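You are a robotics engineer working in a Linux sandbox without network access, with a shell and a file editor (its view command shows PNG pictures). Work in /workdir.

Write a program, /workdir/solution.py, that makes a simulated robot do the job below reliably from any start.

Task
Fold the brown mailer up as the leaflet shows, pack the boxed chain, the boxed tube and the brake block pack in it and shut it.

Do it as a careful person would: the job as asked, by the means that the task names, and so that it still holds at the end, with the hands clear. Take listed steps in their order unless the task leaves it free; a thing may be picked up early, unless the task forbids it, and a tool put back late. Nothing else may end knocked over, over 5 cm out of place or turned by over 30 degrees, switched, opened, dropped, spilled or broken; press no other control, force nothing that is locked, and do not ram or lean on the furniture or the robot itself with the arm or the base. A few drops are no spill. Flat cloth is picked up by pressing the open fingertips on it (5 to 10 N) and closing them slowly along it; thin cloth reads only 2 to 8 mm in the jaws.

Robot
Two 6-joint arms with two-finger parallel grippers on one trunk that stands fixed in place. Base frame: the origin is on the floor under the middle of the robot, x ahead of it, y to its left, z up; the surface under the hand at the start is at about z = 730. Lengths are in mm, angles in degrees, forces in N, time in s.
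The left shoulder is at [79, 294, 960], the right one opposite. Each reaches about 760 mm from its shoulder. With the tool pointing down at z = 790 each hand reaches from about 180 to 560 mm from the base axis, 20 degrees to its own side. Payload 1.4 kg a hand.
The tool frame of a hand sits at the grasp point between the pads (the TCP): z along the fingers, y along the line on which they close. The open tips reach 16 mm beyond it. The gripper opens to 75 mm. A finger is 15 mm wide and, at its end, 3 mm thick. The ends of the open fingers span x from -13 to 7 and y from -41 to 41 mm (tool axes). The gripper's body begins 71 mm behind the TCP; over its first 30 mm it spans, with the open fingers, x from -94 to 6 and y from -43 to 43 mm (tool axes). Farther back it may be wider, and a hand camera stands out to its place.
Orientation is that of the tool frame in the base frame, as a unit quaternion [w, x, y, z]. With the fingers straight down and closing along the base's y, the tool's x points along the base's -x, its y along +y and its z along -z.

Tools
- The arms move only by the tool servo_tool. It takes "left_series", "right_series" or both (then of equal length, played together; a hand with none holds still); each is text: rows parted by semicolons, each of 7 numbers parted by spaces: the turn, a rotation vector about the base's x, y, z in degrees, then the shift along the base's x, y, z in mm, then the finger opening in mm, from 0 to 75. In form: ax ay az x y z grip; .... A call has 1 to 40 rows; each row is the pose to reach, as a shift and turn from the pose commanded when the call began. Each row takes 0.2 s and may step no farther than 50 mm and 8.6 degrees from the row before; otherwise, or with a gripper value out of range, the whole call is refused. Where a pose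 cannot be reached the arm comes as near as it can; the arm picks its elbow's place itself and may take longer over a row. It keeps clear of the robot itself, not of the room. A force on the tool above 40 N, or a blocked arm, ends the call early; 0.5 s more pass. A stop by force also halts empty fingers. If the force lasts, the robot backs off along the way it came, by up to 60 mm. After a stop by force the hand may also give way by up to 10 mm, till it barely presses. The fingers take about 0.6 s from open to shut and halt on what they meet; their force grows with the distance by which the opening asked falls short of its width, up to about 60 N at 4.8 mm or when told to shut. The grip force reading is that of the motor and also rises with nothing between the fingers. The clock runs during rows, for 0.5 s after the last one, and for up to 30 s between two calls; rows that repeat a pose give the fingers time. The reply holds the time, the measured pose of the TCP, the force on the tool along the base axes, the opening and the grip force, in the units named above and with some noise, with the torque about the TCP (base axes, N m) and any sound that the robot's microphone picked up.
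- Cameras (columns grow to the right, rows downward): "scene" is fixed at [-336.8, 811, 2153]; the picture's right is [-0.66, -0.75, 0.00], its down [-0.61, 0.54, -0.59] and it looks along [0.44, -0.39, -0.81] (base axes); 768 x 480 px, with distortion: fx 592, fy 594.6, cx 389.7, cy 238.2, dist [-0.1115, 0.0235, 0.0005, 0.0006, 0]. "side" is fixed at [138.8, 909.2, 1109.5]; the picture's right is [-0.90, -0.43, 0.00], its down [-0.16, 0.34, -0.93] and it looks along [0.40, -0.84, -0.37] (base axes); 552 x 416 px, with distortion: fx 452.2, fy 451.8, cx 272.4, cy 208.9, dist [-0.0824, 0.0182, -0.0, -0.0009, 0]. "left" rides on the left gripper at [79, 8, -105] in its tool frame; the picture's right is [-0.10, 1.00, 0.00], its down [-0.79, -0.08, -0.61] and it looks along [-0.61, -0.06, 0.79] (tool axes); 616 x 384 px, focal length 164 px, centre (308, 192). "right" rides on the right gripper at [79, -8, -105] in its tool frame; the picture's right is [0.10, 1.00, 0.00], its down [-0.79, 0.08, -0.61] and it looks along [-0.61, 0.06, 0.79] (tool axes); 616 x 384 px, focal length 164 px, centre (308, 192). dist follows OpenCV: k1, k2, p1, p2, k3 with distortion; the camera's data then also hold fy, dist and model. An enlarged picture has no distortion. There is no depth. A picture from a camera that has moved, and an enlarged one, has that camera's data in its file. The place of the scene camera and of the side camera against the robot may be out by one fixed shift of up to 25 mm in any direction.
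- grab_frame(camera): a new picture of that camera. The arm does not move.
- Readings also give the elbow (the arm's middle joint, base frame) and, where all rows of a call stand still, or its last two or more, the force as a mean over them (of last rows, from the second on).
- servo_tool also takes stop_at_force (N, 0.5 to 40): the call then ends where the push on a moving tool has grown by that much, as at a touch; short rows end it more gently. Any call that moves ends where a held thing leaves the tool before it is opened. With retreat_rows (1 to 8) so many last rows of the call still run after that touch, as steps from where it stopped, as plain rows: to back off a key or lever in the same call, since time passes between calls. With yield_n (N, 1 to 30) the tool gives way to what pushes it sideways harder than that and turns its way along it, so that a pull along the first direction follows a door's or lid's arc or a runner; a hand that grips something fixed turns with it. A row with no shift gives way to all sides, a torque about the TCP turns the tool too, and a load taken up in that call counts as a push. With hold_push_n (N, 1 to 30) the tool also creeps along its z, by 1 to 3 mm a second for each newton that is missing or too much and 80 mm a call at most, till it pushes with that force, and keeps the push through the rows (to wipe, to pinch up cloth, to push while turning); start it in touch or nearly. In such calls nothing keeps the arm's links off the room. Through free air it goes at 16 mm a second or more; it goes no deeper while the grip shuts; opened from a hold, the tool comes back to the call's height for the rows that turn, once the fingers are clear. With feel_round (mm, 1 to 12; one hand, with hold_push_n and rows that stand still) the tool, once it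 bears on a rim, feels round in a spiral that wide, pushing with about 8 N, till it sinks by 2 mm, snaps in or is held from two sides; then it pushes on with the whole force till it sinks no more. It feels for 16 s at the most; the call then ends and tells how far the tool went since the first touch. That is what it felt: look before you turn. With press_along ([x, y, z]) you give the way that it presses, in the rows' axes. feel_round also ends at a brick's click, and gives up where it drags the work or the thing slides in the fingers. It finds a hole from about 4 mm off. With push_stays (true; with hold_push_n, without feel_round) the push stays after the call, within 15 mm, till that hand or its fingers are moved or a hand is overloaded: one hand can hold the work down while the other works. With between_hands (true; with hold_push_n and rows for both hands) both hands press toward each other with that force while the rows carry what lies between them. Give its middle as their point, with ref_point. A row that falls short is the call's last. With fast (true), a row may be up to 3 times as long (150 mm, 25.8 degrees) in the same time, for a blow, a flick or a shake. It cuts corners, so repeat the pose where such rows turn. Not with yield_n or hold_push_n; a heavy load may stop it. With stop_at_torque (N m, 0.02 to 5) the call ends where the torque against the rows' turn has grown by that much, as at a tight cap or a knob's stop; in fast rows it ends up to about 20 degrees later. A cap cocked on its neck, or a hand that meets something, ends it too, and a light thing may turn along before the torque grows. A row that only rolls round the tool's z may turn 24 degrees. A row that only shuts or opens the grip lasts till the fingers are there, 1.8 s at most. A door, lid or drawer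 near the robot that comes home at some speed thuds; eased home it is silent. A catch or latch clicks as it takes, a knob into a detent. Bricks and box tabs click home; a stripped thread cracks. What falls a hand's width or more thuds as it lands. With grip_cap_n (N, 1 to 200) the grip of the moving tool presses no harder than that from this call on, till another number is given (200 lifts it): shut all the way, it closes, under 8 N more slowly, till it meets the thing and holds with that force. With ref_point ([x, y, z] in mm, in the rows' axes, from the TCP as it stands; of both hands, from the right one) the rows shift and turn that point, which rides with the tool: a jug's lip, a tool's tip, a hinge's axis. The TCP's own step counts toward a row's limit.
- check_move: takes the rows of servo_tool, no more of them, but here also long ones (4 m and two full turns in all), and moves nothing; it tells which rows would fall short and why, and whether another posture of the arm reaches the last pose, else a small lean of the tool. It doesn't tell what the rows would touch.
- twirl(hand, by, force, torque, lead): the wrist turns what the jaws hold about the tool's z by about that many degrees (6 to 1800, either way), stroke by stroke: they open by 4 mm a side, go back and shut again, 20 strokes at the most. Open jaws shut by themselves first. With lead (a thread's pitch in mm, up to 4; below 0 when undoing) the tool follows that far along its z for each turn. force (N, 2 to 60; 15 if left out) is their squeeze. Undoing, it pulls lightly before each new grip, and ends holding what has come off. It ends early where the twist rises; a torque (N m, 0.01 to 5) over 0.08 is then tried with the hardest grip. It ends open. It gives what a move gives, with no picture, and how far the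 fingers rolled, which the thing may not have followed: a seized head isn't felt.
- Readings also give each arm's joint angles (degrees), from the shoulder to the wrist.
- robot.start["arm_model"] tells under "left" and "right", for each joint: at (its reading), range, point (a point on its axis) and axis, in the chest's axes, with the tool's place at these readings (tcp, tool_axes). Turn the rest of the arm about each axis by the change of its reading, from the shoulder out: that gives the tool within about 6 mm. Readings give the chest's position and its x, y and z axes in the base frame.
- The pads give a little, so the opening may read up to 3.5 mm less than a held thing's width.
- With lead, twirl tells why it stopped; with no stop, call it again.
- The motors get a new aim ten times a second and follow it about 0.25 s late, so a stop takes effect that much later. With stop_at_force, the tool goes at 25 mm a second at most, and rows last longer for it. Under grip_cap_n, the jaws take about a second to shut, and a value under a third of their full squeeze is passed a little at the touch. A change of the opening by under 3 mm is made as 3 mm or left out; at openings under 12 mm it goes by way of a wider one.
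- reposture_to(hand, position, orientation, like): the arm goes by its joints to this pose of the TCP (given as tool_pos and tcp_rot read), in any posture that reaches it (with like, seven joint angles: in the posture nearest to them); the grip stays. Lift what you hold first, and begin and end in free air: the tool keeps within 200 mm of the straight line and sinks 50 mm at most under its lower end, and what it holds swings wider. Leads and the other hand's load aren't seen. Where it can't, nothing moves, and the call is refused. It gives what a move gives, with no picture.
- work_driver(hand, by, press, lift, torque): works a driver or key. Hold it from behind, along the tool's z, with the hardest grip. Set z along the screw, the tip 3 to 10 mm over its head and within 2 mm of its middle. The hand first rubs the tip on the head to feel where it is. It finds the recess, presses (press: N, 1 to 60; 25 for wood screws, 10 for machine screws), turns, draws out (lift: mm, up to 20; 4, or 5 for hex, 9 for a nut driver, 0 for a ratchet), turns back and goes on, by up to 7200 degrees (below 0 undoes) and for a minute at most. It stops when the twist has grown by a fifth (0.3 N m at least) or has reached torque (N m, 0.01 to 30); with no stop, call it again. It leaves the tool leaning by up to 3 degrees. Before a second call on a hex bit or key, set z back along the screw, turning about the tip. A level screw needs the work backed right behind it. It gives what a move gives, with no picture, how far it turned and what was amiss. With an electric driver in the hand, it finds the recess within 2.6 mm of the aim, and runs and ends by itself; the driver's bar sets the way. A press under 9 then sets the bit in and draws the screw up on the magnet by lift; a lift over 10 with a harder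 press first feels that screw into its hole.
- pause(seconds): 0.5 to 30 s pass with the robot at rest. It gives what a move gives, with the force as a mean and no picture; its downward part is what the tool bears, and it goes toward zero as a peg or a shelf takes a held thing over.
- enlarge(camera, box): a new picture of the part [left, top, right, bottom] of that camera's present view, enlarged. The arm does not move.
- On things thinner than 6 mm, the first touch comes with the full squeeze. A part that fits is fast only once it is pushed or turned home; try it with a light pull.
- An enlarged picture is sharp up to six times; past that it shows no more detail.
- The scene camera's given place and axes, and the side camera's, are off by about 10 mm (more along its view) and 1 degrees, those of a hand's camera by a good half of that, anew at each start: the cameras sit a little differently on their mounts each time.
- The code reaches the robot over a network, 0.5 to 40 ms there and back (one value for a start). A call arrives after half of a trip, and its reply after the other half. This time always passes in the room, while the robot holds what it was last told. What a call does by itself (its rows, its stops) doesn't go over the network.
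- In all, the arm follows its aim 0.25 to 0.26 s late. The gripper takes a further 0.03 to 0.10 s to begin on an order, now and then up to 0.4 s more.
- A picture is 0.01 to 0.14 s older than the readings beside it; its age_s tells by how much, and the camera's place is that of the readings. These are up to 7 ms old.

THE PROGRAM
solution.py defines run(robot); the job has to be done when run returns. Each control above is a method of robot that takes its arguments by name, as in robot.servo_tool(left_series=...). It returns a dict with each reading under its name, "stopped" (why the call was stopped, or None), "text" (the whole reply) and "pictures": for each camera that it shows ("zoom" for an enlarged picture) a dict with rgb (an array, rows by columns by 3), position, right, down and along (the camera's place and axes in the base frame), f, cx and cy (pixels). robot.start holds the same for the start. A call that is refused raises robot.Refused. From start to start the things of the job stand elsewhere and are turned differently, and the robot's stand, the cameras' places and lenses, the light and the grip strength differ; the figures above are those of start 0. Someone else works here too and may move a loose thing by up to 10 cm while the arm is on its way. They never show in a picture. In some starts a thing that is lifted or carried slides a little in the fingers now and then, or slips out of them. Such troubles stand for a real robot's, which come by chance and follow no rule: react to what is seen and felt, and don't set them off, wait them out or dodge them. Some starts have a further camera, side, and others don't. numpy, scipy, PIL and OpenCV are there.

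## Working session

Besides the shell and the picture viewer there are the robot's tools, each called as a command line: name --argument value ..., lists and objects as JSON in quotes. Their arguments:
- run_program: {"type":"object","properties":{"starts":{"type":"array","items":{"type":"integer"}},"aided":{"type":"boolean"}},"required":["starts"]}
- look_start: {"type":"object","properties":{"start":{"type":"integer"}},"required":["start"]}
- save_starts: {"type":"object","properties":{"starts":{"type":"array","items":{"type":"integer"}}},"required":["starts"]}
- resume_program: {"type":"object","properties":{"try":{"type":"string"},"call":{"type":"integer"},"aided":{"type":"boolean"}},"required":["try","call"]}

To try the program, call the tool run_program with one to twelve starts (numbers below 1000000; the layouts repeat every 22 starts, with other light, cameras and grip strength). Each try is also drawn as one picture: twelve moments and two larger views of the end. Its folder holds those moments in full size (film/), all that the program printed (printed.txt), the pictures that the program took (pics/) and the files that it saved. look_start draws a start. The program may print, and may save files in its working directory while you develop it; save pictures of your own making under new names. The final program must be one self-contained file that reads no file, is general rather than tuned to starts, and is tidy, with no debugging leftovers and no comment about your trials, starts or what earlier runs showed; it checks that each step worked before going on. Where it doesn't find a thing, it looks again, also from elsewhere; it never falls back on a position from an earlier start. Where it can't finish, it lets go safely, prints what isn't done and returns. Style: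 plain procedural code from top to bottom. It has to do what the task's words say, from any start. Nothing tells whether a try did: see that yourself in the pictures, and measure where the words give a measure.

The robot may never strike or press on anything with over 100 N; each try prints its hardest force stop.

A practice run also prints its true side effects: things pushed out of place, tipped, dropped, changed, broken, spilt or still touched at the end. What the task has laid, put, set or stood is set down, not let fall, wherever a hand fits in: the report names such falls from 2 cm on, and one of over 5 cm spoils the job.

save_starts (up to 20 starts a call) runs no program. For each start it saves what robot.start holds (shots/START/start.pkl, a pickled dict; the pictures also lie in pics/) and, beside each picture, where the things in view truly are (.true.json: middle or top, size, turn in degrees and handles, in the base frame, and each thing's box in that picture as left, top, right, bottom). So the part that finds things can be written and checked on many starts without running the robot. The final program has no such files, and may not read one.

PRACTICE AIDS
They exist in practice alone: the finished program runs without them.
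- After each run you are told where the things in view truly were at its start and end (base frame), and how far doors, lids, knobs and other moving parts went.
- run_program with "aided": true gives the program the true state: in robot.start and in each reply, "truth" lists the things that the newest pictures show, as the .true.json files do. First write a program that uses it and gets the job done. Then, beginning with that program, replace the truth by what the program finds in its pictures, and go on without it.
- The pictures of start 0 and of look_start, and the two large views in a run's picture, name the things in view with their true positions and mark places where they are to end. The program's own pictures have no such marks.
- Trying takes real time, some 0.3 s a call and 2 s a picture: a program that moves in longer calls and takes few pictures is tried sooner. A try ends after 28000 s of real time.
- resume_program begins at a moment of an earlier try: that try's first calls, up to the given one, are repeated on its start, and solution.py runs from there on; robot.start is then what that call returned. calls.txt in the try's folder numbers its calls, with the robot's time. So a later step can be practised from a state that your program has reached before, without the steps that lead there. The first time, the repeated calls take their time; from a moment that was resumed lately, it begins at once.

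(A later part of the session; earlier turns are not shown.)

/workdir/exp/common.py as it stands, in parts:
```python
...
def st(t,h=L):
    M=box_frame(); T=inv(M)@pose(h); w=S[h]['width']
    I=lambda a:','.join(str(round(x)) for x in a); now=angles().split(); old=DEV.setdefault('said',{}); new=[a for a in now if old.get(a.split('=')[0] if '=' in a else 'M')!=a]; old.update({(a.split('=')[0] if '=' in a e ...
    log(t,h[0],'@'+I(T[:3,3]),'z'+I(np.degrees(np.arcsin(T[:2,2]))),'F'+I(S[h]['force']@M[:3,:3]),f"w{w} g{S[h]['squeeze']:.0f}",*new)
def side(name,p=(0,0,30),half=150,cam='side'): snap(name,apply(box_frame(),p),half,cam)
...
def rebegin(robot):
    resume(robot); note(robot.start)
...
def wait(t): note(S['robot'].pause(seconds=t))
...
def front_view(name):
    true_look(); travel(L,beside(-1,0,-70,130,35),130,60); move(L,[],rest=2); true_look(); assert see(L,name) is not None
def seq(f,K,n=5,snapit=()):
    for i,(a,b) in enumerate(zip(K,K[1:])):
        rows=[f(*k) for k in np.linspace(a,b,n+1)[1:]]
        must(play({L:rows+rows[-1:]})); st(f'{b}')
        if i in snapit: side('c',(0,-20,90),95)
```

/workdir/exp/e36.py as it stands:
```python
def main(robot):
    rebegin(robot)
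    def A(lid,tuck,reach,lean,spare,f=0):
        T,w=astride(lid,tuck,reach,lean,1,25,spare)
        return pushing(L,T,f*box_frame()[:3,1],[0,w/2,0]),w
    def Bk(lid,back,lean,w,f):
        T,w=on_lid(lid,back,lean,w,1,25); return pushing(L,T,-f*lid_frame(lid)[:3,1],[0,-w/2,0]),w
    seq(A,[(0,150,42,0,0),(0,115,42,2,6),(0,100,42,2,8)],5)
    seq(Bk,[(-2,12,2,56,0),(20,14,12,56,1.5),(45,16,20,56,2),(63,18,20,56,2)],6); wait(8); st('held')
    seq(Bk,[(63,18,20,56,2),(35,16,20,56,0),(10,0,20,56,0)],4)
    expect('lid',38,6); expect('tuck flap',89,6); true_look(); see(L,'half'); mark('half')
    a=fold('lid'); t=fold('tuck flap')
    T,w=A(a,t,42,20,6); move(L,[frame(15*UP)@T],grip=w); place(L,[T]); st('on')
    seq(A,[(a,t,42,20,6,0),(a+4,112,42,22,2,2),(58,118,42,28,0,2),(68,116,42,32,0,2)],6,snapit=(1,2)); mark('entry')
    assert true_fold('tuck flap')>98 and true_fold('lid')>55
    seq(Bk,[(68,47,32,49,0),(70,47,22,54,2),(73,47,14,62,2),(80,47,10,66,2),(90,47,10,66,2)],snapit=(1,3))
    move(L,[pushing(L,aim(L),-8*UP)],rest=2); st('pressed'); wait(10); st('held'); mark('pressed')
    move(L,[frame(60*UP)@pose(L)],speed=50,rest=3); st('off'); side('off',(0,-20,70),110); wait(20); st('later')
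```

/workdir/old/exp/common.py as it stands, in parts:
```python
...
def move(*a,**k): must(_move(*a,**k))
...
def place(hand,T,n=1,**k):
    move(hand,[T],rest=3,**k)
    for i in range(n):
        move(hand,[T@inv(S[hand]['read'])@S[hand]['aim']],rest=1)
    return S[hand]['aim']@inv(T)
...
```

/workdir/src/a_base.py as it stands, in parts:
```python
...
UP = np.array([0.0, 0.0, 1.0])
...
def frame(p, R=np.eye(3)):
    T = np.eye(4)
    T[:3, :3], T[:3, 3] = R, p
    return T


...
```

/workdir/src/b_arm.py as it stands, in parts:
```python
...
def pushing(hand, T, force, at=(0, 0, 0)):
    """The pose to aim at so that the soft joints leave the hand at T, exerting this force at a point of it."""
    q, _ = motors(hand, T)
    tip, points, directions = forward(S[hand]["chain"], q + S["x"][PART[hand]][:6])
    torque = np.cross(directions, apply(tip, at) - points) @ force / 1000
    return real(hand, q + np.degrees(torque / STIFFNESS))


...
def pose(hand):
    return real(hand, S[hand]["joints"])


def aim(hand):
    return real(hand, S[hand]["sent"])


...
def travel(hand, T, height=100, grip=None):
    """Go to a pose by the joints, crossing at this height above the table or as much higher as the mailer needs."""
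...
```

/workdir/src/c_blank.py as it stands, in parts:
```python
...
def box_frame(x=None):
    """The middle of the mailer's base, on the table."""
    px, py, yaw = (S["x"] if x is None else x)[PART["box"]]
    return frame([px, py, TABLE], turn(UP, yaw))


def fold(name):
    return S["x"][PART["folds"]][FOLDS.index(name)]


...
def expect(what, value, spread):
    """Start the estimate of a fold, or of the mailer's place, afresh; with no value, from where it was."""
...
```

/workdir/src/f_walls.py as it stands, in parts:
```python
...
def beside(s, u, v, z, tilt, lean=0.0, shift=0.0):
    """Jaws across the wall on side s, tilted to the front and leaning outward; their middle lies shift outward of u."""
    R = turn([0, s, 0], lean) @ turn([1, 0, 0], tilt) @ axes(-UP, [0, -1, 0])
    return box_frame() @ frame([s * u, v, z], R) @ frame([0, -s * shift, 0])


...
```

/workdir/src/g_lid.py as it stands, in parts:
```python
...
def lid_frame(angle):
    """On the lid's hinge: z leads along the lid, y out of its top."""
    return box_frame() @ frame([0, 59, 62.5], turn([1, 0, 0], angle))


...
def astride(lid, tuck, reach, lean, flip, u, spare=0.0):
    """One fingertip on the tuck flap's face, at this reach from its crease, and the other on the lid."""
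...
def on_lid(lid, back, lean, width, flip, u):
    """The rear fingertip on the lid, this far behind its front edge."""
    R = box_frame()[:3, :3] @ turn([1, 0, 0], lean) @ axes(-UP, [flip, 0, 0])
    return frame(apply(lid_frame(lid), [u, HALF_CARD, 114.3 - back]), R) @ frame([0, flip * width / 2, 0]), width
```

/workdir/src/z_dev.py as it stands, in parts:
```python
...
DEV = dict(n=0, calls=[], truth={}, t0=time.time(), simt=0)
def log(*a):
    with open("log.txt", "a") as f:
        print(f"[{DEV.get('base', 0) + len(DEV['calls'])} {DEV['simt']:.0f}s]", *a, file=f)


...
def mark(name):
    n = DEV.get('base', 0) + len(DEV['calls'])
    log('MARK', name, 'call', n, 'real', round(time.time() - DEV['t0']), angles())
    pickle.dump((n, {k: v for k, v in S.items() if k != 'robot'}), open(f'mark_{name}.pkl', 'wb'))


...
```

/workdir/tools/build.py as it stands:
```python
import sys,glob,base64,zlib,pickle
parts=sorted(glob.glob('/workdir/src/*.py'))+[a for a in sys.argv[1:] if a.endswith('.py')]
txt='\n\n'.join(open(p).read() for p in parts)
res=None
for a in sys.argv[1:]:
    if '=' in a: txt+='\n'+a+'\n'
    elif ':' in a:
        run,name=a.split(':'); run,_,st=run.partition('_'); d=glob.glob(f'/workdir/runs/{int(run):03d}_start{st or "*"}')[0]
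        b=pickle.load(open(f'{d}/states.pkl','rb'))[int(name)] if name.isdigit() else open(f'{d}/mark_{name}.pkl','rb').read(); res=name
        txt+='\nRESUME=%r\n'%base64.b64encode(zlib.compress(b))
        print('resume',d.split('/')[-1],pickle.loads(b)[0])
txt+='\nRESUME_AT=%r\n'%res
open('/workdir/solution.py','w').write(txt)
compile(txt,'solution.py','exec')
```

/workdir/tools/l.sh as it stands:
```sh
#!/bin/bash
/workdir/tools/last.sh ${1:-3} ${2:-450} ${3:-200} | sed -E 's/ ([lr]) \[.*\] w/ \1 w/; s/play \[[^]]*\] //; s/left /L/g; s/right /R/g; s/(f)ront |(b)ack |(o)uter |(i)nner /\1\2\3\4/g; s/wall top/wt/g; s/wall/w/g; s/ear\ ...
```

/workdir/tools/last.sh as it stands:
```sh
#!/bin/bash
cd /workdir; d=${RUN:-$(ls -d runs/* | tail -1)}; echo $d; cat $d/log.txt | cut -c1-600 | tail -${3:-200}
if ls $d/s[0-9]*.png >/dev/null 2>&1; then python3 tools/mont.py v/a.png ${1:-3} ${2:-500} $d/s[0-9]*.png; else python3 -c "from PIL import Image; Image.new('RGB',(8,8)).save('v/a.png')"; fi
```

resume_program --try "071_start0" --call 542 --aided true

```text
start 0: the program ran to its end; ended at 1149 s after 18 calls; force stops 0; side effects: spares mailer lid is still touched; spares mailer flap is still touched; picture: runs/072_start0/film.png
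truly, at the start (base frame, mm): brown mailer middle [407.0, 270.0, 731.0], turned -61.0 degrees; boxed chain middle [454.0, -181.0, 749.0], turned -156.0 degrees; brown mailer inside top [410.0, 272.0, 733.0], turned -61.0 degrees; boxed tube middle [486.0, -257.0, 755.0], turned -159.0 degrees; brake block pack middle [424.0, -111.0, 748.0], turned -157.0 degrees; brown mailer front wall middle [329.0, 226.0, 731.0], turned to 0.0 degrees (shut 90.0, open 0.0); brown mailer right front ear middle [389.0, 121.0, 731.0], turned to -0.0 degrees (shut 90.0, open 0.0); bicycle spares board middle [455.0, -183.0, 734.0], turned -157.0 degrees; brown mailer right outer wall middle [470.0, 157.0, 731.0], turned to -0.0 degrees (shut 90.0, open 0.0); brown mailer left front ear middle [271.0, 333.0, 731.0], turned to -0.0 degrees (shut 90.0, open 0.0); brown mailer right wall top middle [486.0, 127.0, 731.0], turned to 0.0 degrees (shut 90.0, open 0.0); brown mailer back wall middle [485.0, 313.0, 731.0], turned to -0.0 degrees (shut 90.0, open 0.0); brown mailer right inner wall middle [502.0, 98.0, 731.0], turned to 0.0 degrees (shut 90.0, open 0.0); brown mailer left outer wall middle [344.0, 382.0, 731.0], turned to -0.0 degrees (shut 90.0, open 0.0); brown mailer right back ear middle [543.0, 207.0, 731.0], turned to 0.0 degrees (shut 90.0, open 0.0); brown mailer left wall top middle [328.0, 412.0, 731.0], turned to 0.0 degrees (shut 90.0, open 0.0)
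truly, at the end (base frame, mm): brown mailer middle [415.0, 171.0, 731.0], turned -125.0 degrees; boxed chain middle [439.0, 225.0, 743.0], turned 149.0 degrees; brown mailer inside top [418.0, 168.0, 733.0], turned -125.0 degrees; boxed tube middle [382.0, 117.0, 749.0], turned 150.0 degrees; brake block pack middle [407.0, 172.0, 742.0], turned 149.0 degrees; brown mailer tuck flap middle [465.0, 135.0, 884.0], turned to 153.0 degrees (shut 90.0, open 0.0); brown mailer lid middle [471.0, 131.0, 849.0], turned to -6.3 degrees (shut 90.0, open 0.0); brown mailer right lid wing middle [403.0, 73.0, 853.0], turned to 90.3 degrees (shut 90.0, open 0.0); brown mailer left lid wing middle [503.0, 214.0, 853.0], turned to 92.0 degrees (shut 90.0, open 0.0); brown mailer back wall middle [464.0, 136.0, 762.0], turned to 88.2 degrees (shut 90.0, open 0.0); brown mailer right wall top middle [360.0, 93.0, 793.0], turned to 83.4 degrees (shut 90.0, open 0.0); brown mailer right inner wall middle [362.0, 96.0, 763.0], turned to 95.9 degrees (shut 90.0, open 0.0); brown mailer right outer wall middle [358.0, 90.0, 762.0], turned to 89.6 degrees (shut 90.0, open 0.0); brown mailer left wall top middle [470.0, 248.0, 793.0], turned to 80.8 degrees (shut 90.0, open 0.0); brown mailer front wall middle [366.0, 205.0, 762.0], turned to 89.7 degrees (shut 90.0, open 0.0); brown mailer left inner wall middle [468.0, 245.0, 764.0], turned to 98.5 degrees (shut 90.0, open 0.0)
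truly, parts that move: brown mailer front wall turns from 90 (shut) to 0 (open) degrees: 0 at the start, 0 to 89.7 on the way, 89.7 at the end; brown mailer right front ear turns from 90 (shut) to 0 (open) degrees: -0 at the start, -0 to -0 on the way, -0 at the end; brown mailer right outer wall turns from 90 (shut) to 0 (open) degrees: -0 at the start, -0 to 89.6 on the way, 89.6 at the end; brown mailer left front ear turns from 90 (shut) to 0 (open) degrees: -0 at the start, -0 to -0 on the way, -0 at the end; brown mailer right wall top turns from 90 (shut) to 0 (open) degrees: 0 at the start, 0 to 83.4 on the way, 83.4 at the end; brown mailer back wall turns from 90 (shut) to 0 (open) degrees: -0 at the start, -0 to 91.3 on the way, 88.2 at the end; brown mailer right inner wall turns from 90 (shut) to 0 (open) degrees: 0 at the start, 0 to 95.9 on the way, 95.9 at the end; brown mailer left outer wall turns from 90 (shut) to 0 (open) degrees: -0 at the start, -0 to 89.6 on the way, 89.6 at the end
```

```bash
cd /workdir && tools/l.sh 3 450 | sed -E 's/\{fw.*Lfe/{/; s/Lbe.*Liw//; s/Rfe.*Riw//'
```

```text
runs/072_start0
[543 1121s] (0, 115, 42, 2, 6) l @24,43,160 z0,1 F-2,9,1 w46.4 g1 M447,154,731,-125,t0 BW=90 FW=90 LIW=98 LLW=92 LWT=81 RIW=96 RLW=90 ROW=90 RWT=83 TF=116
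[544 1122s] (0, 100, 42, 2, 8) l @24,41,170 z0,1 F1,-1,-3 w49.4 g0 TF=104
[545 1124s] (20, 14, 12, 56, 1.5) l @25,5,153 z0,13 F2,3,2 w55.2 g54 M442,157,732,-125,t0 BW=91 LID=11 TF=94
[546 1126s] (45, 16, 20, 56, 2) l @25,-17,138 z1,25 F3,1,13 w55.2 g54 M441,158,731,-125,t0 LID=24 TF=93
[547 1128s] (63, 18, 20, 56, 2) l @27,-18,124 z2,29 F3,-6,22 w55.2 g54 M442,157,736,-125,t4 BW=87 LID=38
[548 1137s] held l @26,-17,125 z2,29 F2,-4,20 w55.2 g54 M443,157,736,-125,t4 LID=39 TF=92
[549 1138s] (35, 16, 20, 56, 0) l @26,-11,143 z1,23 F1,-4,0 w55.2 g54 M441,159,731,-124,t0 BW=90 LID=22 TF=93
[550 1140s] (10, 0, 20, 56, 0) l @27,7,165 z1,18 F1,-4,-3 w55.2 g53 M442,157,738,-125,t6 BW=89 LID=6 TF=100
[551 1140s] see half True 34/48 [ 440.8  152.9 -124.1] {:89, :98, Llid wing:89, :97, Rlid wing:90} | M442,157,738,-125,t6 BW=89 FW=90 LIW=98 LLW=92 L
[551 1140s] MARK half call 551 real 74 M442,157,738,-125,t6 BW=89 FW=90 LIW=98 LLW=92 LWT=81 LID=6 RIW=96 RLW=90 ROW=90 RWT=83 TF=100
[554 1144s] on l @28,-9,148 z1,23 F1,-1,13 w55.1 g53 M415,168,732,-124,t0 BW=87 LID=14 TF=105
[555 1146s] (np.float64(39.73737574394333), 112, 42, 22, 2, 2) l @26,20,147 z1,30 F1,0,11 w54.9 g51 M415,169,732,-125,t0 TF=127
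[556 1147s] (58, 118, 42, 28, 0, 2) l @26,33,141 z2,43 F5,2,17 w54.5 g49 M415,170,731,-125,t0 BW=88 LID=-5 TF=146
[559 1150s] (68, 116, 42, 32, 0, 2) l @27,34,135 z3,49 F6,1,18 w54.3 g49 M415,171,731,-125,t0 LID=-6 TF=153
[560 1150s] MARK entry call 560 real 96 M415,171,731,-125,t0 BW=88 FW=90 LIW=98 LLW=92 LWT=81 LID=-6 RIW=96 RLW=90 ROW=90 RWT=83 TF=153
[560 1150s]   File "solution.py", line 1029, in main
    assert true_fold(tuck flap)>98 and true_fold(lid)>55
AssertionError
[560 1150s] real time 96.39259600639343
```

View /workdir/v/a.png

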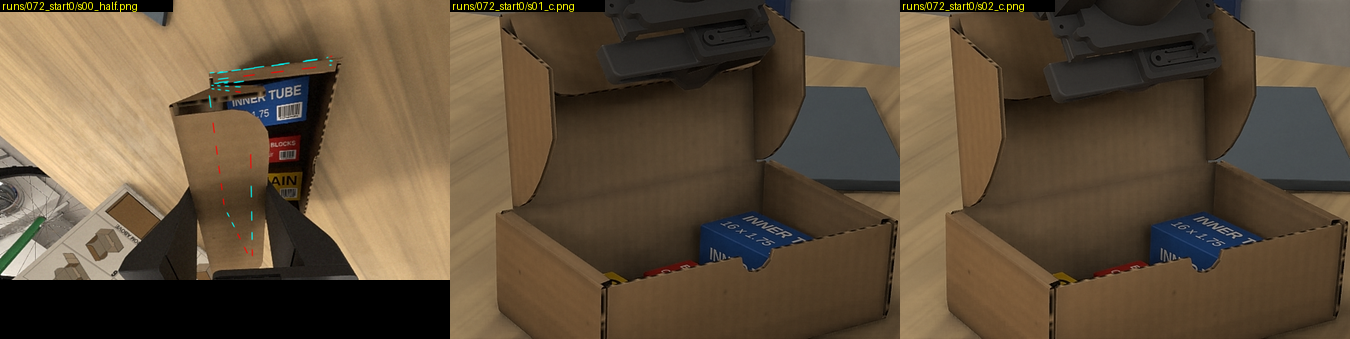

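```bash
cd /workdir && sed -i 's/,56,/,75,/g; s/seq(A,\[(0,150,42,0,0),(0,115,42,2,6),(0,100,42,2,8)\],5)/seq(A,[(0,150,42,0,0),(0,115,42,2,6),(0,85,42,2,8)],5); move(L,[Bk(-2,-2,2,75,0)[0]],grip=75,rest=1,grip_cap_n=10); move(L,[Bk(-2,12,2,75,0)[0]])/' exp/e36.py
python3 tools/build.py exp/common.py exp/e36.py 71:over && python3 tools/dry.py
```

```text
resume 071_start0 542
dry ok
```

resume_program --try "071_start0" --call 542 --aided true

```text
start 0: the program ran to its end; ended at 1194 s after 31 calls; force stops 0; side effects: none; picture: runs/073_start0/film.png
truly, at the start (base frame, mm): brown mailer middle [407.0, 270.0, 731.0], turned -61.0 degrees; boxed chain middle [454.0, -181.0, 749.0], turned -156.0 degrees; brown mailer inside top [410.0, 272.0, 733.0], turned -61.0 degrees; boxed tube middle [486.0, -257.0, 755.0], turned -159.0 degrees; brake block pack middle [424.0, -111.0, 748.0], turned -157.0 degrees; brown mailer front wall middle [329.0, 226.0, 731.0], turned to 0.0 degrees (shut 90.0, open 0.0); brown mailer right front ear middle [389.0, 121.0, 731.0], turned to -0.0 degrees (shut 90.0, open 0.0); bicycle spares board middle [455.0, -183.0, 734.0], turned -157.0 degrees; brown mailer right outer wall middle [470.0, 157.0, 731.0], turned to -0.0 degrees (shut 90.0, open 0.0); brown mailer left front ear middle [271.0, 333.0, 731.0], turned to -0.0 degrees (shut 90.0, open 0.0); brown mailer right wall top middle [486.0, 127.0, 731.0], turned to 0.0 degrees (shut 90.0, open 0.0); brown mailer back wall middle [485.0, 313.0, 731.0], turned to -0.0 degrees (shut 90.0, open 0.0); brown mailer right inner wall middle [502.0, 98.0, 731.0], turned to 0.0 degrees (shut 90.0, open 0.0); brown mailer left outer wall middle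 [344.0, 382.0, 731.0], turned to -0.0 degrees (shut 90.0, open 0.0); brown mailer right back ear middle [543.0, 207.0, 731.0], turned to 0.0 degrees (shut 90.0, open 0.0); brown mailer left wall top middle [328.0, 412.0, 731.0], turned to 0.0 degrees (shut 90.0, open 0.0)
truly, at the end (base frame, mm): brown mailer middle [434.0, 160.0, 731.0], turned -129.0 degrees; boxed chain middle [464.0, 212.0, 743.0], turned 145.0 degrees; brown mailer inside top [437.0, 157.0, 733.0], turned -129.0 degrees; boxed tube middle [400.0, 109.0, 749.0], turned 146.0 degrees; brake block pack middle [428.0, 162.0, 742.0], turned 146.0 degrees; brown mailer tuck flap middle [398.0, 189.0, 848.0], turned to 88.7 degrees (shut 90.0, open 0.0); brown mailer lid middle [445.0, 151.0, 830.0], turned to 48.2 degrees (shut 90.0, open 0.0); brown mailer right lid wing middle [379.0, 92.0, 814.0], turned to 88.7 degrees (shut 90.0, open 0.0); brown mailer right wall top middle [374.0, 86.0, 793.0], turned to 83.4 degrees (shut 90.0, open 0.0); brown mailer front wall middle [388.0, 197.0, 762.0], turned to 89.7 degrees (shut 90.0, open 0.0); brown mailer left lid wing middle [487.0, 228.0, 814.0], turned to 92.0 degrees (shut 90.0, open 0.0); brown mailer right inner wall middle [377.0, 89.0, 763.0], turned to 95.9 degrees (shut 90.0, open 0.0); brown mailer right outer wall middle [372.0, 83.0, 762.0], turned to 89.6 degrees (shut 90.0, open 0.0); brown mailer back wall middle [480.0, 123.0, 762.0], turned to 90.8 degrees (shut 90.0, open 0.0); brown mailer left wall top middle [493.0, 234.0, 793.0], turned to 80.8 degrees (shut 90.0, open 0.0); brown mailer left inner wall middle [491.0, 231.0, 764.0], turned to 98.5 degrees (shut 90.0, open 0.0)
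truly, parts that move: brown mailer front wall turns from 90 (shut) to 0 (open) degrees: 0 at the start, 0 to 89.7 on the way, 89.7 at the end; brown mailer right front ear turns from 90 (shut) to 0 (open) degrees: -0 at the start, -0 to -0 on the way, -0 at the end; brown mailer right outer wall turns from 90 (shut) to 0 (open) degrees: -0 at the start, -0 to 89.6 on the way, 89.6 at the end; brown mailer left front ear turns from 90 (shut) to 0 (open) degrees: -0 at the start, -0 to 89.5 on the way, 89.5 at the end; brown mailer right wall top turns from 90 (shut) to 0 (open) degrees: 0 at the start, 0 to 83.4 on the way, 83.4 at the end; brown mailer back wall turns from 90 (shut) to 0 (open) degrees: -0 at the start, -0 to 91.3 on the way, 90.8 at the end; brown mailer right inner wall turns from 90 (shut) to 0 (open) degrees: 0 at the start, 0 to 95.9 on the way, 95.9 at the end; brown mailer left outer wall turns from 90 (shut) to 0 (open) degrees: -0 at the start, -0 to -0 on the way, -0 at the end
```

```bash
cd /workdir && tools/l.sh 3 450 | sed -E 's/\{fw.*Lfe/{/; s/Lbe.*Liw//; s/Rfe.*Riw//'
```

```text
runs/073_start0
[543 1121s] (0, 115, 42, 2, 6) l @24,43,160 z0,1 F-2,9,1 w46.4 g1 M447,154,731,-125,t0 BW=90 FW=90 LIW=98 LLW=92 LWT=81 RIW=96 RLW=90 ROW=90 RWT=83 TF=116
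[544 1122s] (0, 85, 42, 2, 8) l @24,43,182 z0,2 F0,1,-2 w49.4 g0 TF=90
[547 1126s] (20, 14, 12, 75, 1.5) l @25,-11,149 z0,12 F-2,8,0 w75.0 g0 M437,160,732,-128,t0 BW=91 LID=12 TF=89
[548 1128s] (45, 16, 20, 75, 2) l @24,-44,121 z0,20 F1,2,0 w75.0 g0 M436,160,731,-128,t0 LID=37
[549 1130s] (63, 18, 20, 75, 2) l @25,-63,96 z0,20 F-1,2,3 w75.0 g0 M435,160,731,-128,t0 LID=57
[550 1139s] held l @25,-63,95 z0,20 F0,3,3 w75.0 g0 TF=88
[551 1140s] (35, 16, 20, 75, 0) l @24,-30,134 z0,20 F1,-1,1 w75.0 g0 LID=33
[552 1142s] (10, 0, 20, 75, 0) l @26,2,164 z1,19 F0,-3,0 w75.0 g0 BW=89 LID=16 TF=91
[553 1142s] see half True 32/48 [ 432.7  156.6 -128.4] {:89, :98, Llid wing:89, :97, Rlid wing:90} | M435,160,731,-128,t0 BW=89 FW=90 LIW=98 LLW=92 L
[553 1142s] MARK half call 553 real 51 M435,160,731,-128,t0 BW=89 FW=90 LIW=98 LLW=92 LWT=81 LID=16 RIW=96 RLW=90 ROW=90 RWT=83 TF=91
[556 1146s] on l @25,-26,120 z0,20 F0,1,3 w54.3 g1 BW=90 LID=42 TF=98
[557 1147s] (np.float64(49.749544568839866), 112, 42, 22, 2, 2) l @23,-14,111 z0,23 F1,-1,5 w47.5 g0 TF=119
[558 1149s] (58, 118, 42, 28, 0, 2) l @23,-14,97 z0,30 F-2,3,1 w45.8 g2 LID=50 TF=127
[561 1151s] (68, 116, 42, 32, 0, 2) l @23,-14,86 z0,34 F3,-5,6 w49.1 g1 LID=55 TF=128
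[562 1151s] MARK entry call 562 real 68 M435,160,731,-128,t0 BW=90 FW=90 LIW=98 LLW=92 LWT=81 LID=55 RIW=96 RLW=90 ROW=90 RWT=83 TF=128
[563 1153s] (70, 47, 22, 54, 2) l @24,-23,81 z0,23 F1,-4,2 w53.7 g2 M434,160,731,-129,t0 BW=91 LID=61 TF=117
[564 1155s] (73, 47, 14, 62, 2) l @25,-29,80 z0,15 F-1,3,4 w60.3 g1 LID=65 TF=104
[566 1157s] (80, 47, 10, 66, 2) l @25,-34,74 z0,11 F1,-4,5 w64.4 g1 LID=72 RLW=89 TF=102
[567 1159s] (90, 47, 10, 66, 2) l @26,-35,67 z1,12 F-5,-3,18 w67.0 g0 LFE=90 LID=77 TF=100
[569 1161s] pressed l @26,-36,66 z1,11 F-2,-7,24 w67.1 g0 BW=90 TF=99
[570 1171s] held l @25,-34,66 z1,11 F-1,-6,23 w67.1 g0 BW=89 LID=79 TF=98
[570 1171s] MARK pressed call 570 real 103 M434,160,731,-129,t0 BW=89 FW=90 LIW=98 LLW=92 LWT=81 LID=79 RIW=96 RLW=89 ROW=90 RWT=83 TF=98
[571 1174s] off l @24,-33,124 z1,11 F-1,2,-3 w67.1 g0 BW=91 LID=48 TF=89
[573 1194s] later l @24,-33,124 z1,11 F-1,2,-3 w67.1 g0
[573 1194s] real time 123.3260600566864
```

View /workdir/v/a.png

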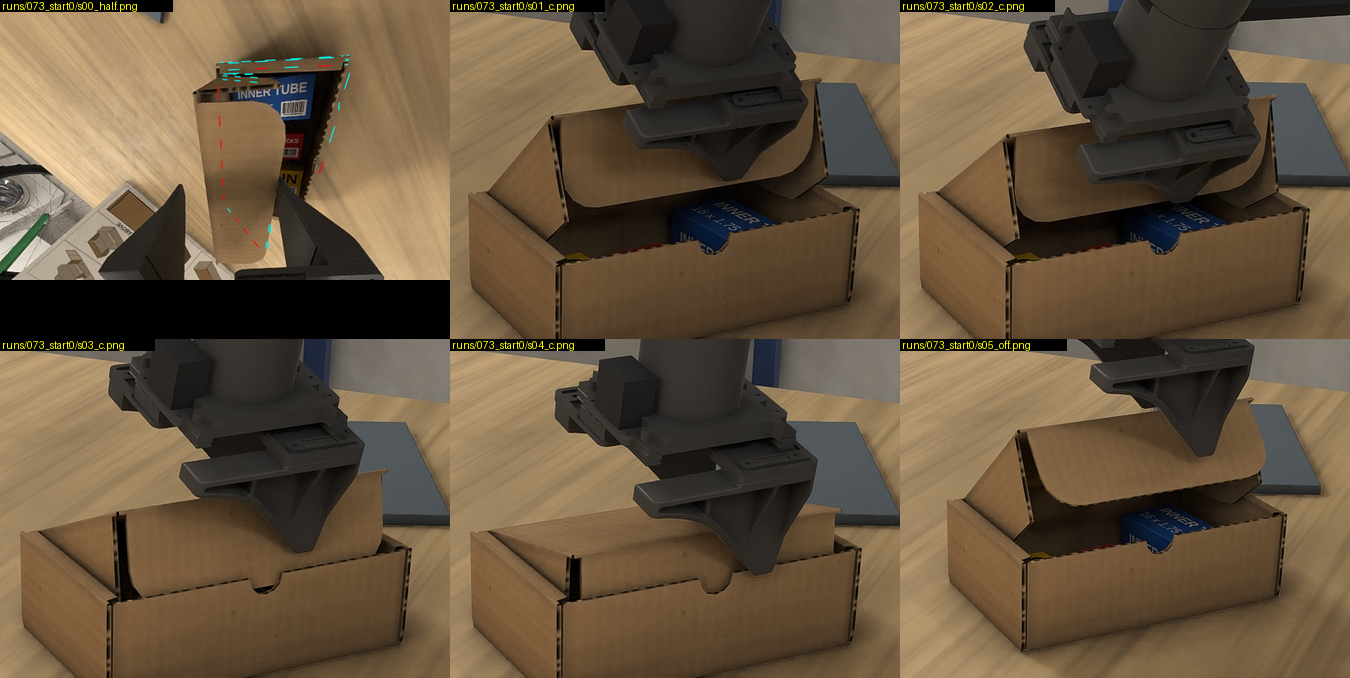

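```bash
cd /workdir && cat > exp/e37.py <<'EOF'
def main(robot):
    rebegin(robot)
    def Bk(lid,back,lean,w,f):
        T,w=on_lid(lid,back,lean,w,1,25); return pushing(L,T,-f*lid_frame(lid)[:3,1],[0,-w/2,0]),w
    seq(Bk,[(78,50,10,66,2),(78,50,0,75,2),(90,50,0,75,2)],snapit=(1,))
    move(L,[pushing(L,aim(L),-10*UP)],rest=2); st('pressed'); wait(10); st('held'); mark('pressed')
    move(L,[frame(60*UP)@pose(L)],speed=50,rest=3); st('off'); side('off',(0,-20,70),110); wait(20); st('later')
EOF
python3 tools/build.py exp/common.py exp/e37.py 73:566 && python3 tools/dry.py
```

```text
resume 073_start0 566
dry ok
```

resume_program --try "073_start0" --call 566 --aided true

```text
start 0: the program ran to its end; ended at 1196 s after 9 calls; force stops 0; side effects: none; picture: runs/074_start0/film.png
truly, at the start (base frame, mm): brown mailer middle [407.0, 270.0, 731.0], turned -61.0 degrees; boxed chain middle [454.0, -181.0, 749.0], turned -156.0 degrees; brown mailer inside top [410.0, 272.0, 733.0], turned -61.0 degrees; boxed tube middle [486.0, -257.0, 755.0], turned -159.0 degrees; brake block pack middle [424.0, -111.0, 748.0], turned -157.0 degrees; brown mailer front wall middle [329.0, 226.0, 731.0], turned to 0.0 degrees (shut 90.0, open 0.0); brown mailer right front ear middle [389.0, 121.0, 731.0], turned to -0.0 degrees (shut 90.0, open 0.0); bicycle spares board middle [455.0, -183.0, 734.0], turned -157.0 degrees; brown mailer right outer wall middle [470.0, 157.0, 731.0], turned to -0.0 degrees (shut 90.0, open 0.0); brown mailer left front ear middle [271.0, 333.0, 731.0], turned to -0.0 degrees (shut 90.0, open 0.0); brown mailer right wall top middle [486.0, 127.0, 731.0], turned to 0.0 degrees (shut 90.0, open 0.0); brown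 mailer back wall middle [485.0, 313.0, 731.0], turned to -0.0 degrees (shut 90.0, open 0.0); brown mailer right inner wall middle [502.0, 98.0, 731.0], turned to 0.0 degrees (shut 90.0, open 0.0); brown mailer left outer wall middle [344.0, 382.0, 731.0], turned to -0.0 degrees (shut 90.0, open 0.0); brown mailer right back ear middle [543.0, 207.0, 731.0], turned to 0.0 degrees (shut 90.0, open 0.0); brown mailer left wall top middle [328.0, 412.0, 731.0], turned to 0.0 degrees (shut 90.0, open 0.0)
truly, at the end (base frame, mm): brown mailer middle [434.0, 160.0, 731.0], turned -129.0 degrees; boxed chain middle [463.0, 213.0, 743.0], turned 145.0 degrees; brown mailer inside top [437.0, 157.0, 733.0], turned -129.0 degrees; boxed tube middle [400.0, 109.0, 749.0], turned 146.0 degrees; brake block pack middle [428.0, 162.0, 742.0], turned 146.0 degrees; brown mailer tuck flap middle [398.0, 188.0, 849.0], turned to 88.7 degrees (shut 90.0, open 0.0); brown mailer lid middle [446.0, 150.0, 831.0], turned to 47.6 degrees (shut 90.0, open 0.0); brown mailer right lid wing middle [379.0, 92.0, 815.0], turned to 88.7 degrees (shut 90.0, open 0.0); brown mailer right wall top middle [374.0, 85.0, 793.0], turned to 83.4 degrees (shut 90.0, open 0.0); brown mailer front wall middle [388.0, 197.0, 762.0], turned to 89.7 degrees (shut 90.0, open 0.0); brown mailer left lid wing middle [488.0, 227.0, 815.0], turned to 92.0 degrees (shut 90.0, open 0.0); brown mailer right inner wall middle [377.0, 88.0, 763.0], turned to 95.9 degrees (shut 90.0, open 0.0); brown mailer right outer wall middle [372.0, 83.0, 762.0], turned to 89.6 degrees (shut 90.0, open 0.0); brown mailer back wall middle [480.0, 123.0, 762.0], turned to 90.6 degrees (shut 90.0, open 0.0); brown mailer left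 wall top middle [493.0, 234.0, 793.0], turned to 80.8 degrees (shut 90.0, open 0.0); brown mailer left inner wall middle [491.0, 231.0, 764.0], turned to 98.5 degrees (shut 90.0, open 0.0)
truly, parts that move: brown mailer front wall turns from 90 (shut) to 0 (open) degrees: 0 at the start, 0 to 89.7 on the way, 89.7 at the end; brown mailer right front ear turns from 90 (shut) to 0 (open) degrees: -0 at the start, -0 to -0 on the way, -0 at the end; brown mailer right outer wall turns from 90 (shut) to 0 (open) degrees: -0 at the start, -0 to 89.6 on the way, 89.6 at the end; brown mailer left front ear turns from 90 (shut) to 0 (open) degrees: -0 at the start, -0 to 89.5 on the way, 89.5 at the end; brown mailer right wall top turns from 90 (shut) to 0 (open) degrees: 0 at the start, 0 to 83.4 on the way, 83.4 at the end; brown mailer back wall turns from 90 (shut) to 0 (open) degrees: -0 at the start, -0 to 91.3 on the way, 90.6 at the end; brown mailer right inner wall turns from 90 (shut) to 0 (open) degrees: 0 at the start, 0 to 95.9 on the way, 95.9 at the end; brown mailer left outer wall turns from 90 (shut) to 0 (open) degrees: -0 at the start, -0 to -0 on the way, -0 at the end
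```

```bash
cd /workdir && tools/l.sh 3 450 | sed -E 's/\{fw.*Lfe/{/; s/Lbe.*Liw//; s/Rfe.*Riw//'
```

```text
runs/074_start0
[567 1159s] (78, 50, 0, 75, 2) l @25,-38,79 z0,1 F2,-5,3 w73.3 g0 M434,160,731,-129,t0 BW=91 FW=90 LIW=98 LLW=92 LWT=81 LID=72 RIW=96 RLW=89 ROW=90 RWT=83 TF=102
[568 1160s] (90, 50, 0, 75, 2) l @25,-38,73 z1,1 F0,-7,18 w73.1 g0 LID=77 TF=100
[571 1162s] pressed l @25,-40,70 z1,1 F-1,-4,26 w72.9 g0 LFE=90
[572 1172s] held l @26,-39,70 z1,1 F-2,-4,26 w73.1 g0 BW=90 LID=78 TF=99
[572 1172s] MARK pressed call 572 real 134 M434,160,731,-129,t0 BW=90 FW=90 LFE=90 LLW=92 LWT=81 LID=78 RIW=96 RLW=89 ROW=90 RWT=83 TF=99
[573 1175s] off l @23,-38,130 z1,1 F-1,2,-3 w73.2 g0 BW=91 LID=48 TF=89
[575 1196s] later l @23,-38,130 z1,1 F0,2,-3 w73.2 g0
[575 1196s] real time 154.34875464439392
```

View /workdir/v/a.png

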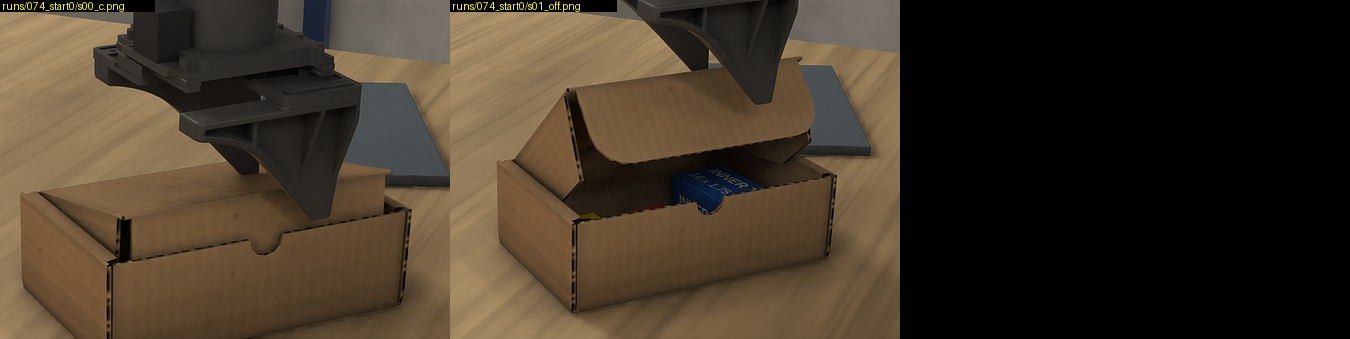

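```bash
cd /workdir
cat > exp/e38.py <<'EOF'
def main(robot):
    rebegin(robot)
    def A(lid,tuck,reach,lean,spare,f=0):
        T,w=astride(lid,tuck,reach,lean,1,25,spare)
        return pushing(L,T,f*box_frame()[:3,1],[0,w/2,0]),w
    def Bk(lid,back,lean,w,f):
        T,w=on_lid(lid,back,lean,w,1,25); return pushing(L,T,-f*lid_frame(lid)[:3,1],[0,-w/2,0]),w
    seq(A,[(0,150,42,0,0),(0,115,42,2,6),(0,60,42,2,18)],5); expect('tuck flap',89,4)
    P=lambda u,z: beside(1,u,-14,z,42)
    travel(L,P(-50,30)@frame([0,0,-100]),120,0); place(L,[P(-50,30)])
    move(L,[pushing(L,P(-50,26),-4*UP)],rest=1); st('press'); move(L,[pushing(L,P(-18,26),-4*UP)],speed=30,rest=1); st('drag'); move(L,[frame(12*UP)@pose(L),P(-30,30)@frame([0,0,-100])]); log(DEV['truth'].get('boxed chain'))
    front_view('f'); mark('ready')
    travel(L,Bk(-5,-10,2,75,0)[0],200,75); move(L,[Bk(-4,12,2,75,0)[0]],grip_cap_n=10)
    seq(Bk,[(-2,12,2,75,0),(20,14,12,75,1.5),(45,16,20,75,2),(66,18,20,75,2)],8); wait(8); st('held')
    seq(Bk,[(63,18,20,75,2),(33,16,20,75,0)],4); move(L,[frame(40*UP)@aim(L)])
    expect('lid',35,6); expect('tuck flap',89,4); front_view('half'); mark('half')
    a=fold('lid'); t=fold('tuck flap')
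    T,w=A(a,t,38,20,6); travel(L,frame(15*UP)@T,160,w); place(L,[T]); st('on')
    seq(A,[(a,t,38,20,6,0),(a+10,108,38,22,2,0),(60,116,38,28,0,0),(70,114,38,32,0,0)],6,snapit=(2,)); mark('entry')
    seq(Bk,[(70,43,32,47,0),(72,43,22,52,2),(75,43,14,62,2),(80,43,5,70,2),(91,43,5,70,2)],snapit=(1,3))
    move(L,[pushing(L,aim(L),-8*UP)],rest=2); st('pressed'); wait(10); st('held'); mark('pressed')
    move(L,[frame(60*UP)@pose(L)],speed=50,rest=3); st('off'); side('off',(0,-20,70),110); wait(20); st('later')
EOF
python3 tools/build.py exp/common.py exp/e38.py 71:over && python3 tools/dry.py
```

```text
resume 071_start0 542
dry ok
```

resume_program --try "071_start0" --call 542 --aided true

```text
start 0: the program ran to its end; ended at 1215 s after 41 calls; force stops 0; side effects: none; picture: runs/075_start0/film.png
truly, at the start (base frame, mm): brown mailer middle [407.0, 270.0, 731.0], turned -61.0 degrees; boxed chain middle [454.0, -181.0, 749.0], turned -156.0 degrees; brown mailer inside top [410.0, 272.0, 733.0], turned -61.0 degrees; boxed tube middle [486.0, -257.0, 755.0], turned -159.0 degrees; brake block pack middle [424.0, -111.0, 748.0], turned -157.0 degrees; brown mailer front wall middle [329.0, 226.0, 731.0], turned to 0.0 degrees (shut 90.0, open 0.0); brown mailer right front ear middle [389.0, 121.0, 731.0], turned to -0.0 degrees (shut 90.0, open 0.0); bicycle spares board middle [455.0, -183.0, 734.0], turned -157.0 degrees; brown mailer right outer wall middle [470.0, 157.0, 731.0], turned to -0.0 degrees (shut 90.0, open 0.0); brown mailer left front ear middle [271.0, 333.0, 731.0], turned to -0.0 degrees (shut 90.0, open 0.0); brown mailer right wall top middle [486.0, 127.0, 731.0], turned to 0.0 degrees (shut 90.0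, open 0.0); brown mailer back wall middle [485.0, 313.0, 731.0], turned to -0.0 degrees (shut 90.0, open 0.0); brown mailer right inner wall middle [502.0, 98.0, 731.0], turned to 0.0 degrees (shut 90.0, open 0.0); brown mailer left outer wall middle [344.0, 382.0, 731.0], turned to -0.0 degrees (shut 90.0, open 0.0); brown mailer right back ear middle [543.0, 207.0, 731.0], turned to 0.0 degrees (shut 90.0, open 0.0); brown mailer left wall top middle [328.0, 412.0, 731.0], turned to 0.0 degrees (shut 90.0, open 0.0)
truly, at the end (base frame, mm): brown mailer middle [460.0, 142.0, 731.0], turned -121.0 degrees; boxed chain middle [474.0, 187.0, 743.0], turned 155.0 degrees; boxed tube middle [430.0, 89.0, 749.0], turned 154.0 degrees; brake block pack middle [451.0, 146.0, 742.0], turned 152.0 degrees; brown mailer tuck flap middle [447.0, 150.0, 884.0], turned to 88.9 degrees (shut 90.0, open 0.0); brown mailer front wall middle [409.0, 173.0, 762.0], turned to 89.6 degrees (shut 90.0, open 0.0); brown mailer lid middle [489.0, 125.0, 844.0], turned to 26.4 degrees (shut 90.0, open 0.0); brown mailer right lid wing middle [427.0, 61.0, 835.0], turned to 90.2 degrees (shut 90.0, open 0.0); brown mailer left lid wing middle [516.0, 209.0, 835.0], turned to 91.9 degrees (shut 90.0, open 0.0); brown mailer right wall top middle [411.0, 61.0, 793.0], turned to 83.4 degrees (shut 90.0, open 0.0); brown mailer left wall top middle [509.0, 224.0, 793.0], turned to 80.8 degrees (shut 90.0, open 0.0); brown mailer left front ear middle [481.0, 241.0, 761.0], turned to 89.5 degrees (shut 90.0, open 0.0); brown mailer right inner wall middle [413.0, 64.0, 763.0], turned to 95.8 degrees (shut 90.0, open 0.0); brown mailer right outer wall middle [409.0, 58.0, 762.0], turned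 to 89.6 degrees (shut 90.0, open 0.0); brown mailer left inner wall middle [507.0, 221.0, 764.0], turned to 98.5 degrees (shut 90.0, open 0.0); brown mailer left outer wall middle [511.0, 227.0, 762.0], turned to 89.6 degrees (shut 90.0, open 0.0)
truly, parts that move: brown mailer front wall turns from 90 (shut) to 0 (open) degrees: 0 at the start, 0 to 89.7 on the way, 89.6 at the end; brown mailer right front ear turns from 90 (shut) to 0 (open) degrees: -0 at the start, -0 to -0 on the way, -0 at the end; brown mailer right outer wall turns from 90 (shut) to 0 (open) degrees: -0 at the start, -0 to 89.6 on the way, 89.6 at the end; brown mailer left front ear turns from 90 (shut) to 0 (open) degrees: -0 at the start, -0 to 89.5 on the way, 89.5 at the end; brown mailer right wall top turns from 90 (shut) to 0 (open) degrees: 0 at the start, 0 to 83.4 on the way, 83.4 at the end; brown mailer back wall turns from 90 (shut) to 0 (open) degrees: -0 at the start, -0 to 91.3 on the way, 89.8 at the end; brown mailer right inner wall turns from 90 (shut) to 0 (open) degrees: 0 at the start, 0 to 95.9 on the way, 95.8 at the end; brown mailer left outer wall turns from 90 (shut) to 0 (open) degrees: -0 at the start, -0 to 89.6 on the way, 89.6 at the end
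```

```bash
cd /workdir && tools/l.sh 3 450 | sed -E 's/Lfe.*Liw//; s/Rfe.*Riw//'
```

```text
runs/075_start0
[543 1121s] (0, 115, 42, 2, 6) l @24,43,160 z0,1 F-2,9,1 w46.4 g1 M447,154,731,-125,t0 BW=90 FW=90 LIW=98 LLW=92 LWT=81 RIW=96 RLW=90 ROW=90 RWT=83 TF=116
[544 1123s] (0, 60, 42, 2, 18) l @24,50,200 z0,2 F-2,7,2 w54.3 g0 TF=89
[548 1130s] press l @-50,-16,26 z0,41 F0,-2,10 w0.0 g46 LOW=90
[549 1132s] drag l @-28,-13,28 z-2,42 F-6,3,1 w0.0 g46
[550 1133s] {name:boxed chain, centre:[464.0, 196.0, 743.0], size:[88.0, 52.0, 20.0], yaw:153.0, tilt:0, foot_top_z:[733.0, 753.0], call:8}
[553 1136s] see f True 39/55 [ 446.3  152.8 -124.6] {fw:87, bw:90, lid:-1, tuck flap:89, :98, Llid wing:89, :97, Rlid wing:90} | M447,154,731,-125,t0 FW=90 LIW=98 LLW=92 LOW=90 LWT
[553 1136s] MARK ready call 553 real 46 M447,154,731,-125,t0 FW=90 LIW=98 LLW=92 LOW=90 LWT=81 RIW=96 RLW=90 ROW=90 RWT=83 TF=89
[556 1142s] (20, 14, 12, 75, 1.5) l @25,-9,150 z0,12 F-1,8,2 w75.0 g0 M443,156,731,-126,t0 BW=91 LID=13
[557 1145s] (45, 16, 20, 75, 2) l @24,-43,121 z0,20 F-1,5,1 w75.0 g0 M433,163,731,-129,t0 LID=32
[558 1147s] (66, 18, 20, 75, 2) l @24,-64,92 z0,20 F0,0,4 w75.0 g0 LID=56
[559 1156s] held l @24,-64,92 z0,20 F1,-1,5 w75.0 g0
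[560 1157s] (33, 16, 20, 75, 0) l @25,-27,134 z1,20 F2,-5,0 w75.0 g0 LID=30
[564 1161s] see half True 32/47 [ 432.1  161.8 -128.9] {fw:87, bw:90, lid:40, tuck flap:89, :98, Llid wing:89, :97, Rlid wing:90} | M433,163,731,-129,t0 FW=90 LIW=98 LLW=92 LOW=90 
[564 1161s] MARK half call 564 real 85 M433,163,731,-129,t0 FW=90 LIW=98 LLW=92 LOW=90 LWT=81 LID=27 RIW=96 RLW=90 ROW=90 RWT=83 TF=83
[567 1166s] on l @27,-23,135 z1,20 F-2,-2,6 w46.9 g0 M449,150,731,-125,t0 BW=89 LID=44 TF=92
[568 1168s] (np.float64(49.62606575546502), 108, 38, 22, 2, 0) l @28,-27,112 z1,21 F2,-3,2 w43.9 g0 M460,142,731,-121,t0 BW=90 LID=53 TF=93
[569 1170s] (60, 116, 38, 28, 0, 0) l @26,-26,93 z1,27 F1,-1,4 w43.9 g0 LID=45 TF=111
[570 1172s] (70, 114, 38, 32, 0, 0) l @24,-29,77 z0,31 F0,0,2 w46.9 g0 LID=32 TF=89
[572 1172s] MARK entry call 572 real 107 M460,142,731,-121,t0 FW=90 LFE=90 LIW=98 LLW=92 LWT=81 LID=32 RIW=96 RLW=90 ROW=90 RWT=83 TF=89
[573 1174s] (72, 43, 22, 52, 2) l @25,-39,74 z0,20 F2,-5,2 w52.9 g0 LFE=90 LID=30 TF=90
[574 1176s] (75, 43, 14, 62, 2) l @25,-46,74 z0,12 F1,-6,1 w61.8 g0 LID=28 TF=98
[576 1178s] (80, 43, 5, 70, 2) l @24,-52,73 z0,4 F3,-7,2 w70.1 g0 LID=27 TF=107
[577 1180s] (91, 43, 5, 70, 2) l @24,-52,60 z0,4 F-1,1,3 w70.1 g0 LID=32 TF=115
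[579 1181s] pressed l @21,-56,56 z-1,3 F0,0,3 w70.1 g0 LID=33
[580 1191s] held l @21,-56,56 z-1,3 F0,0,4 w70.1 g0
[580 1191s] MARK pressed call 580 real 144 M460,142,731,-121,t0 FW=90 LFE=90 LIW=98 LLW=92 LWT=81 LID=33 RIW=96 RLW=90 ROW=90 RWT=83 TF=115
[581 1194s] off l @20,-55,116 z-1,2 F-2,1,-4 w70.1 g0 LID=26 TF=89
[583 1215s] later l @20,-55,116 z-1,2 F-1,2,-3 w70.1 g0
[583 1215s] real time 162.3289279937744
```

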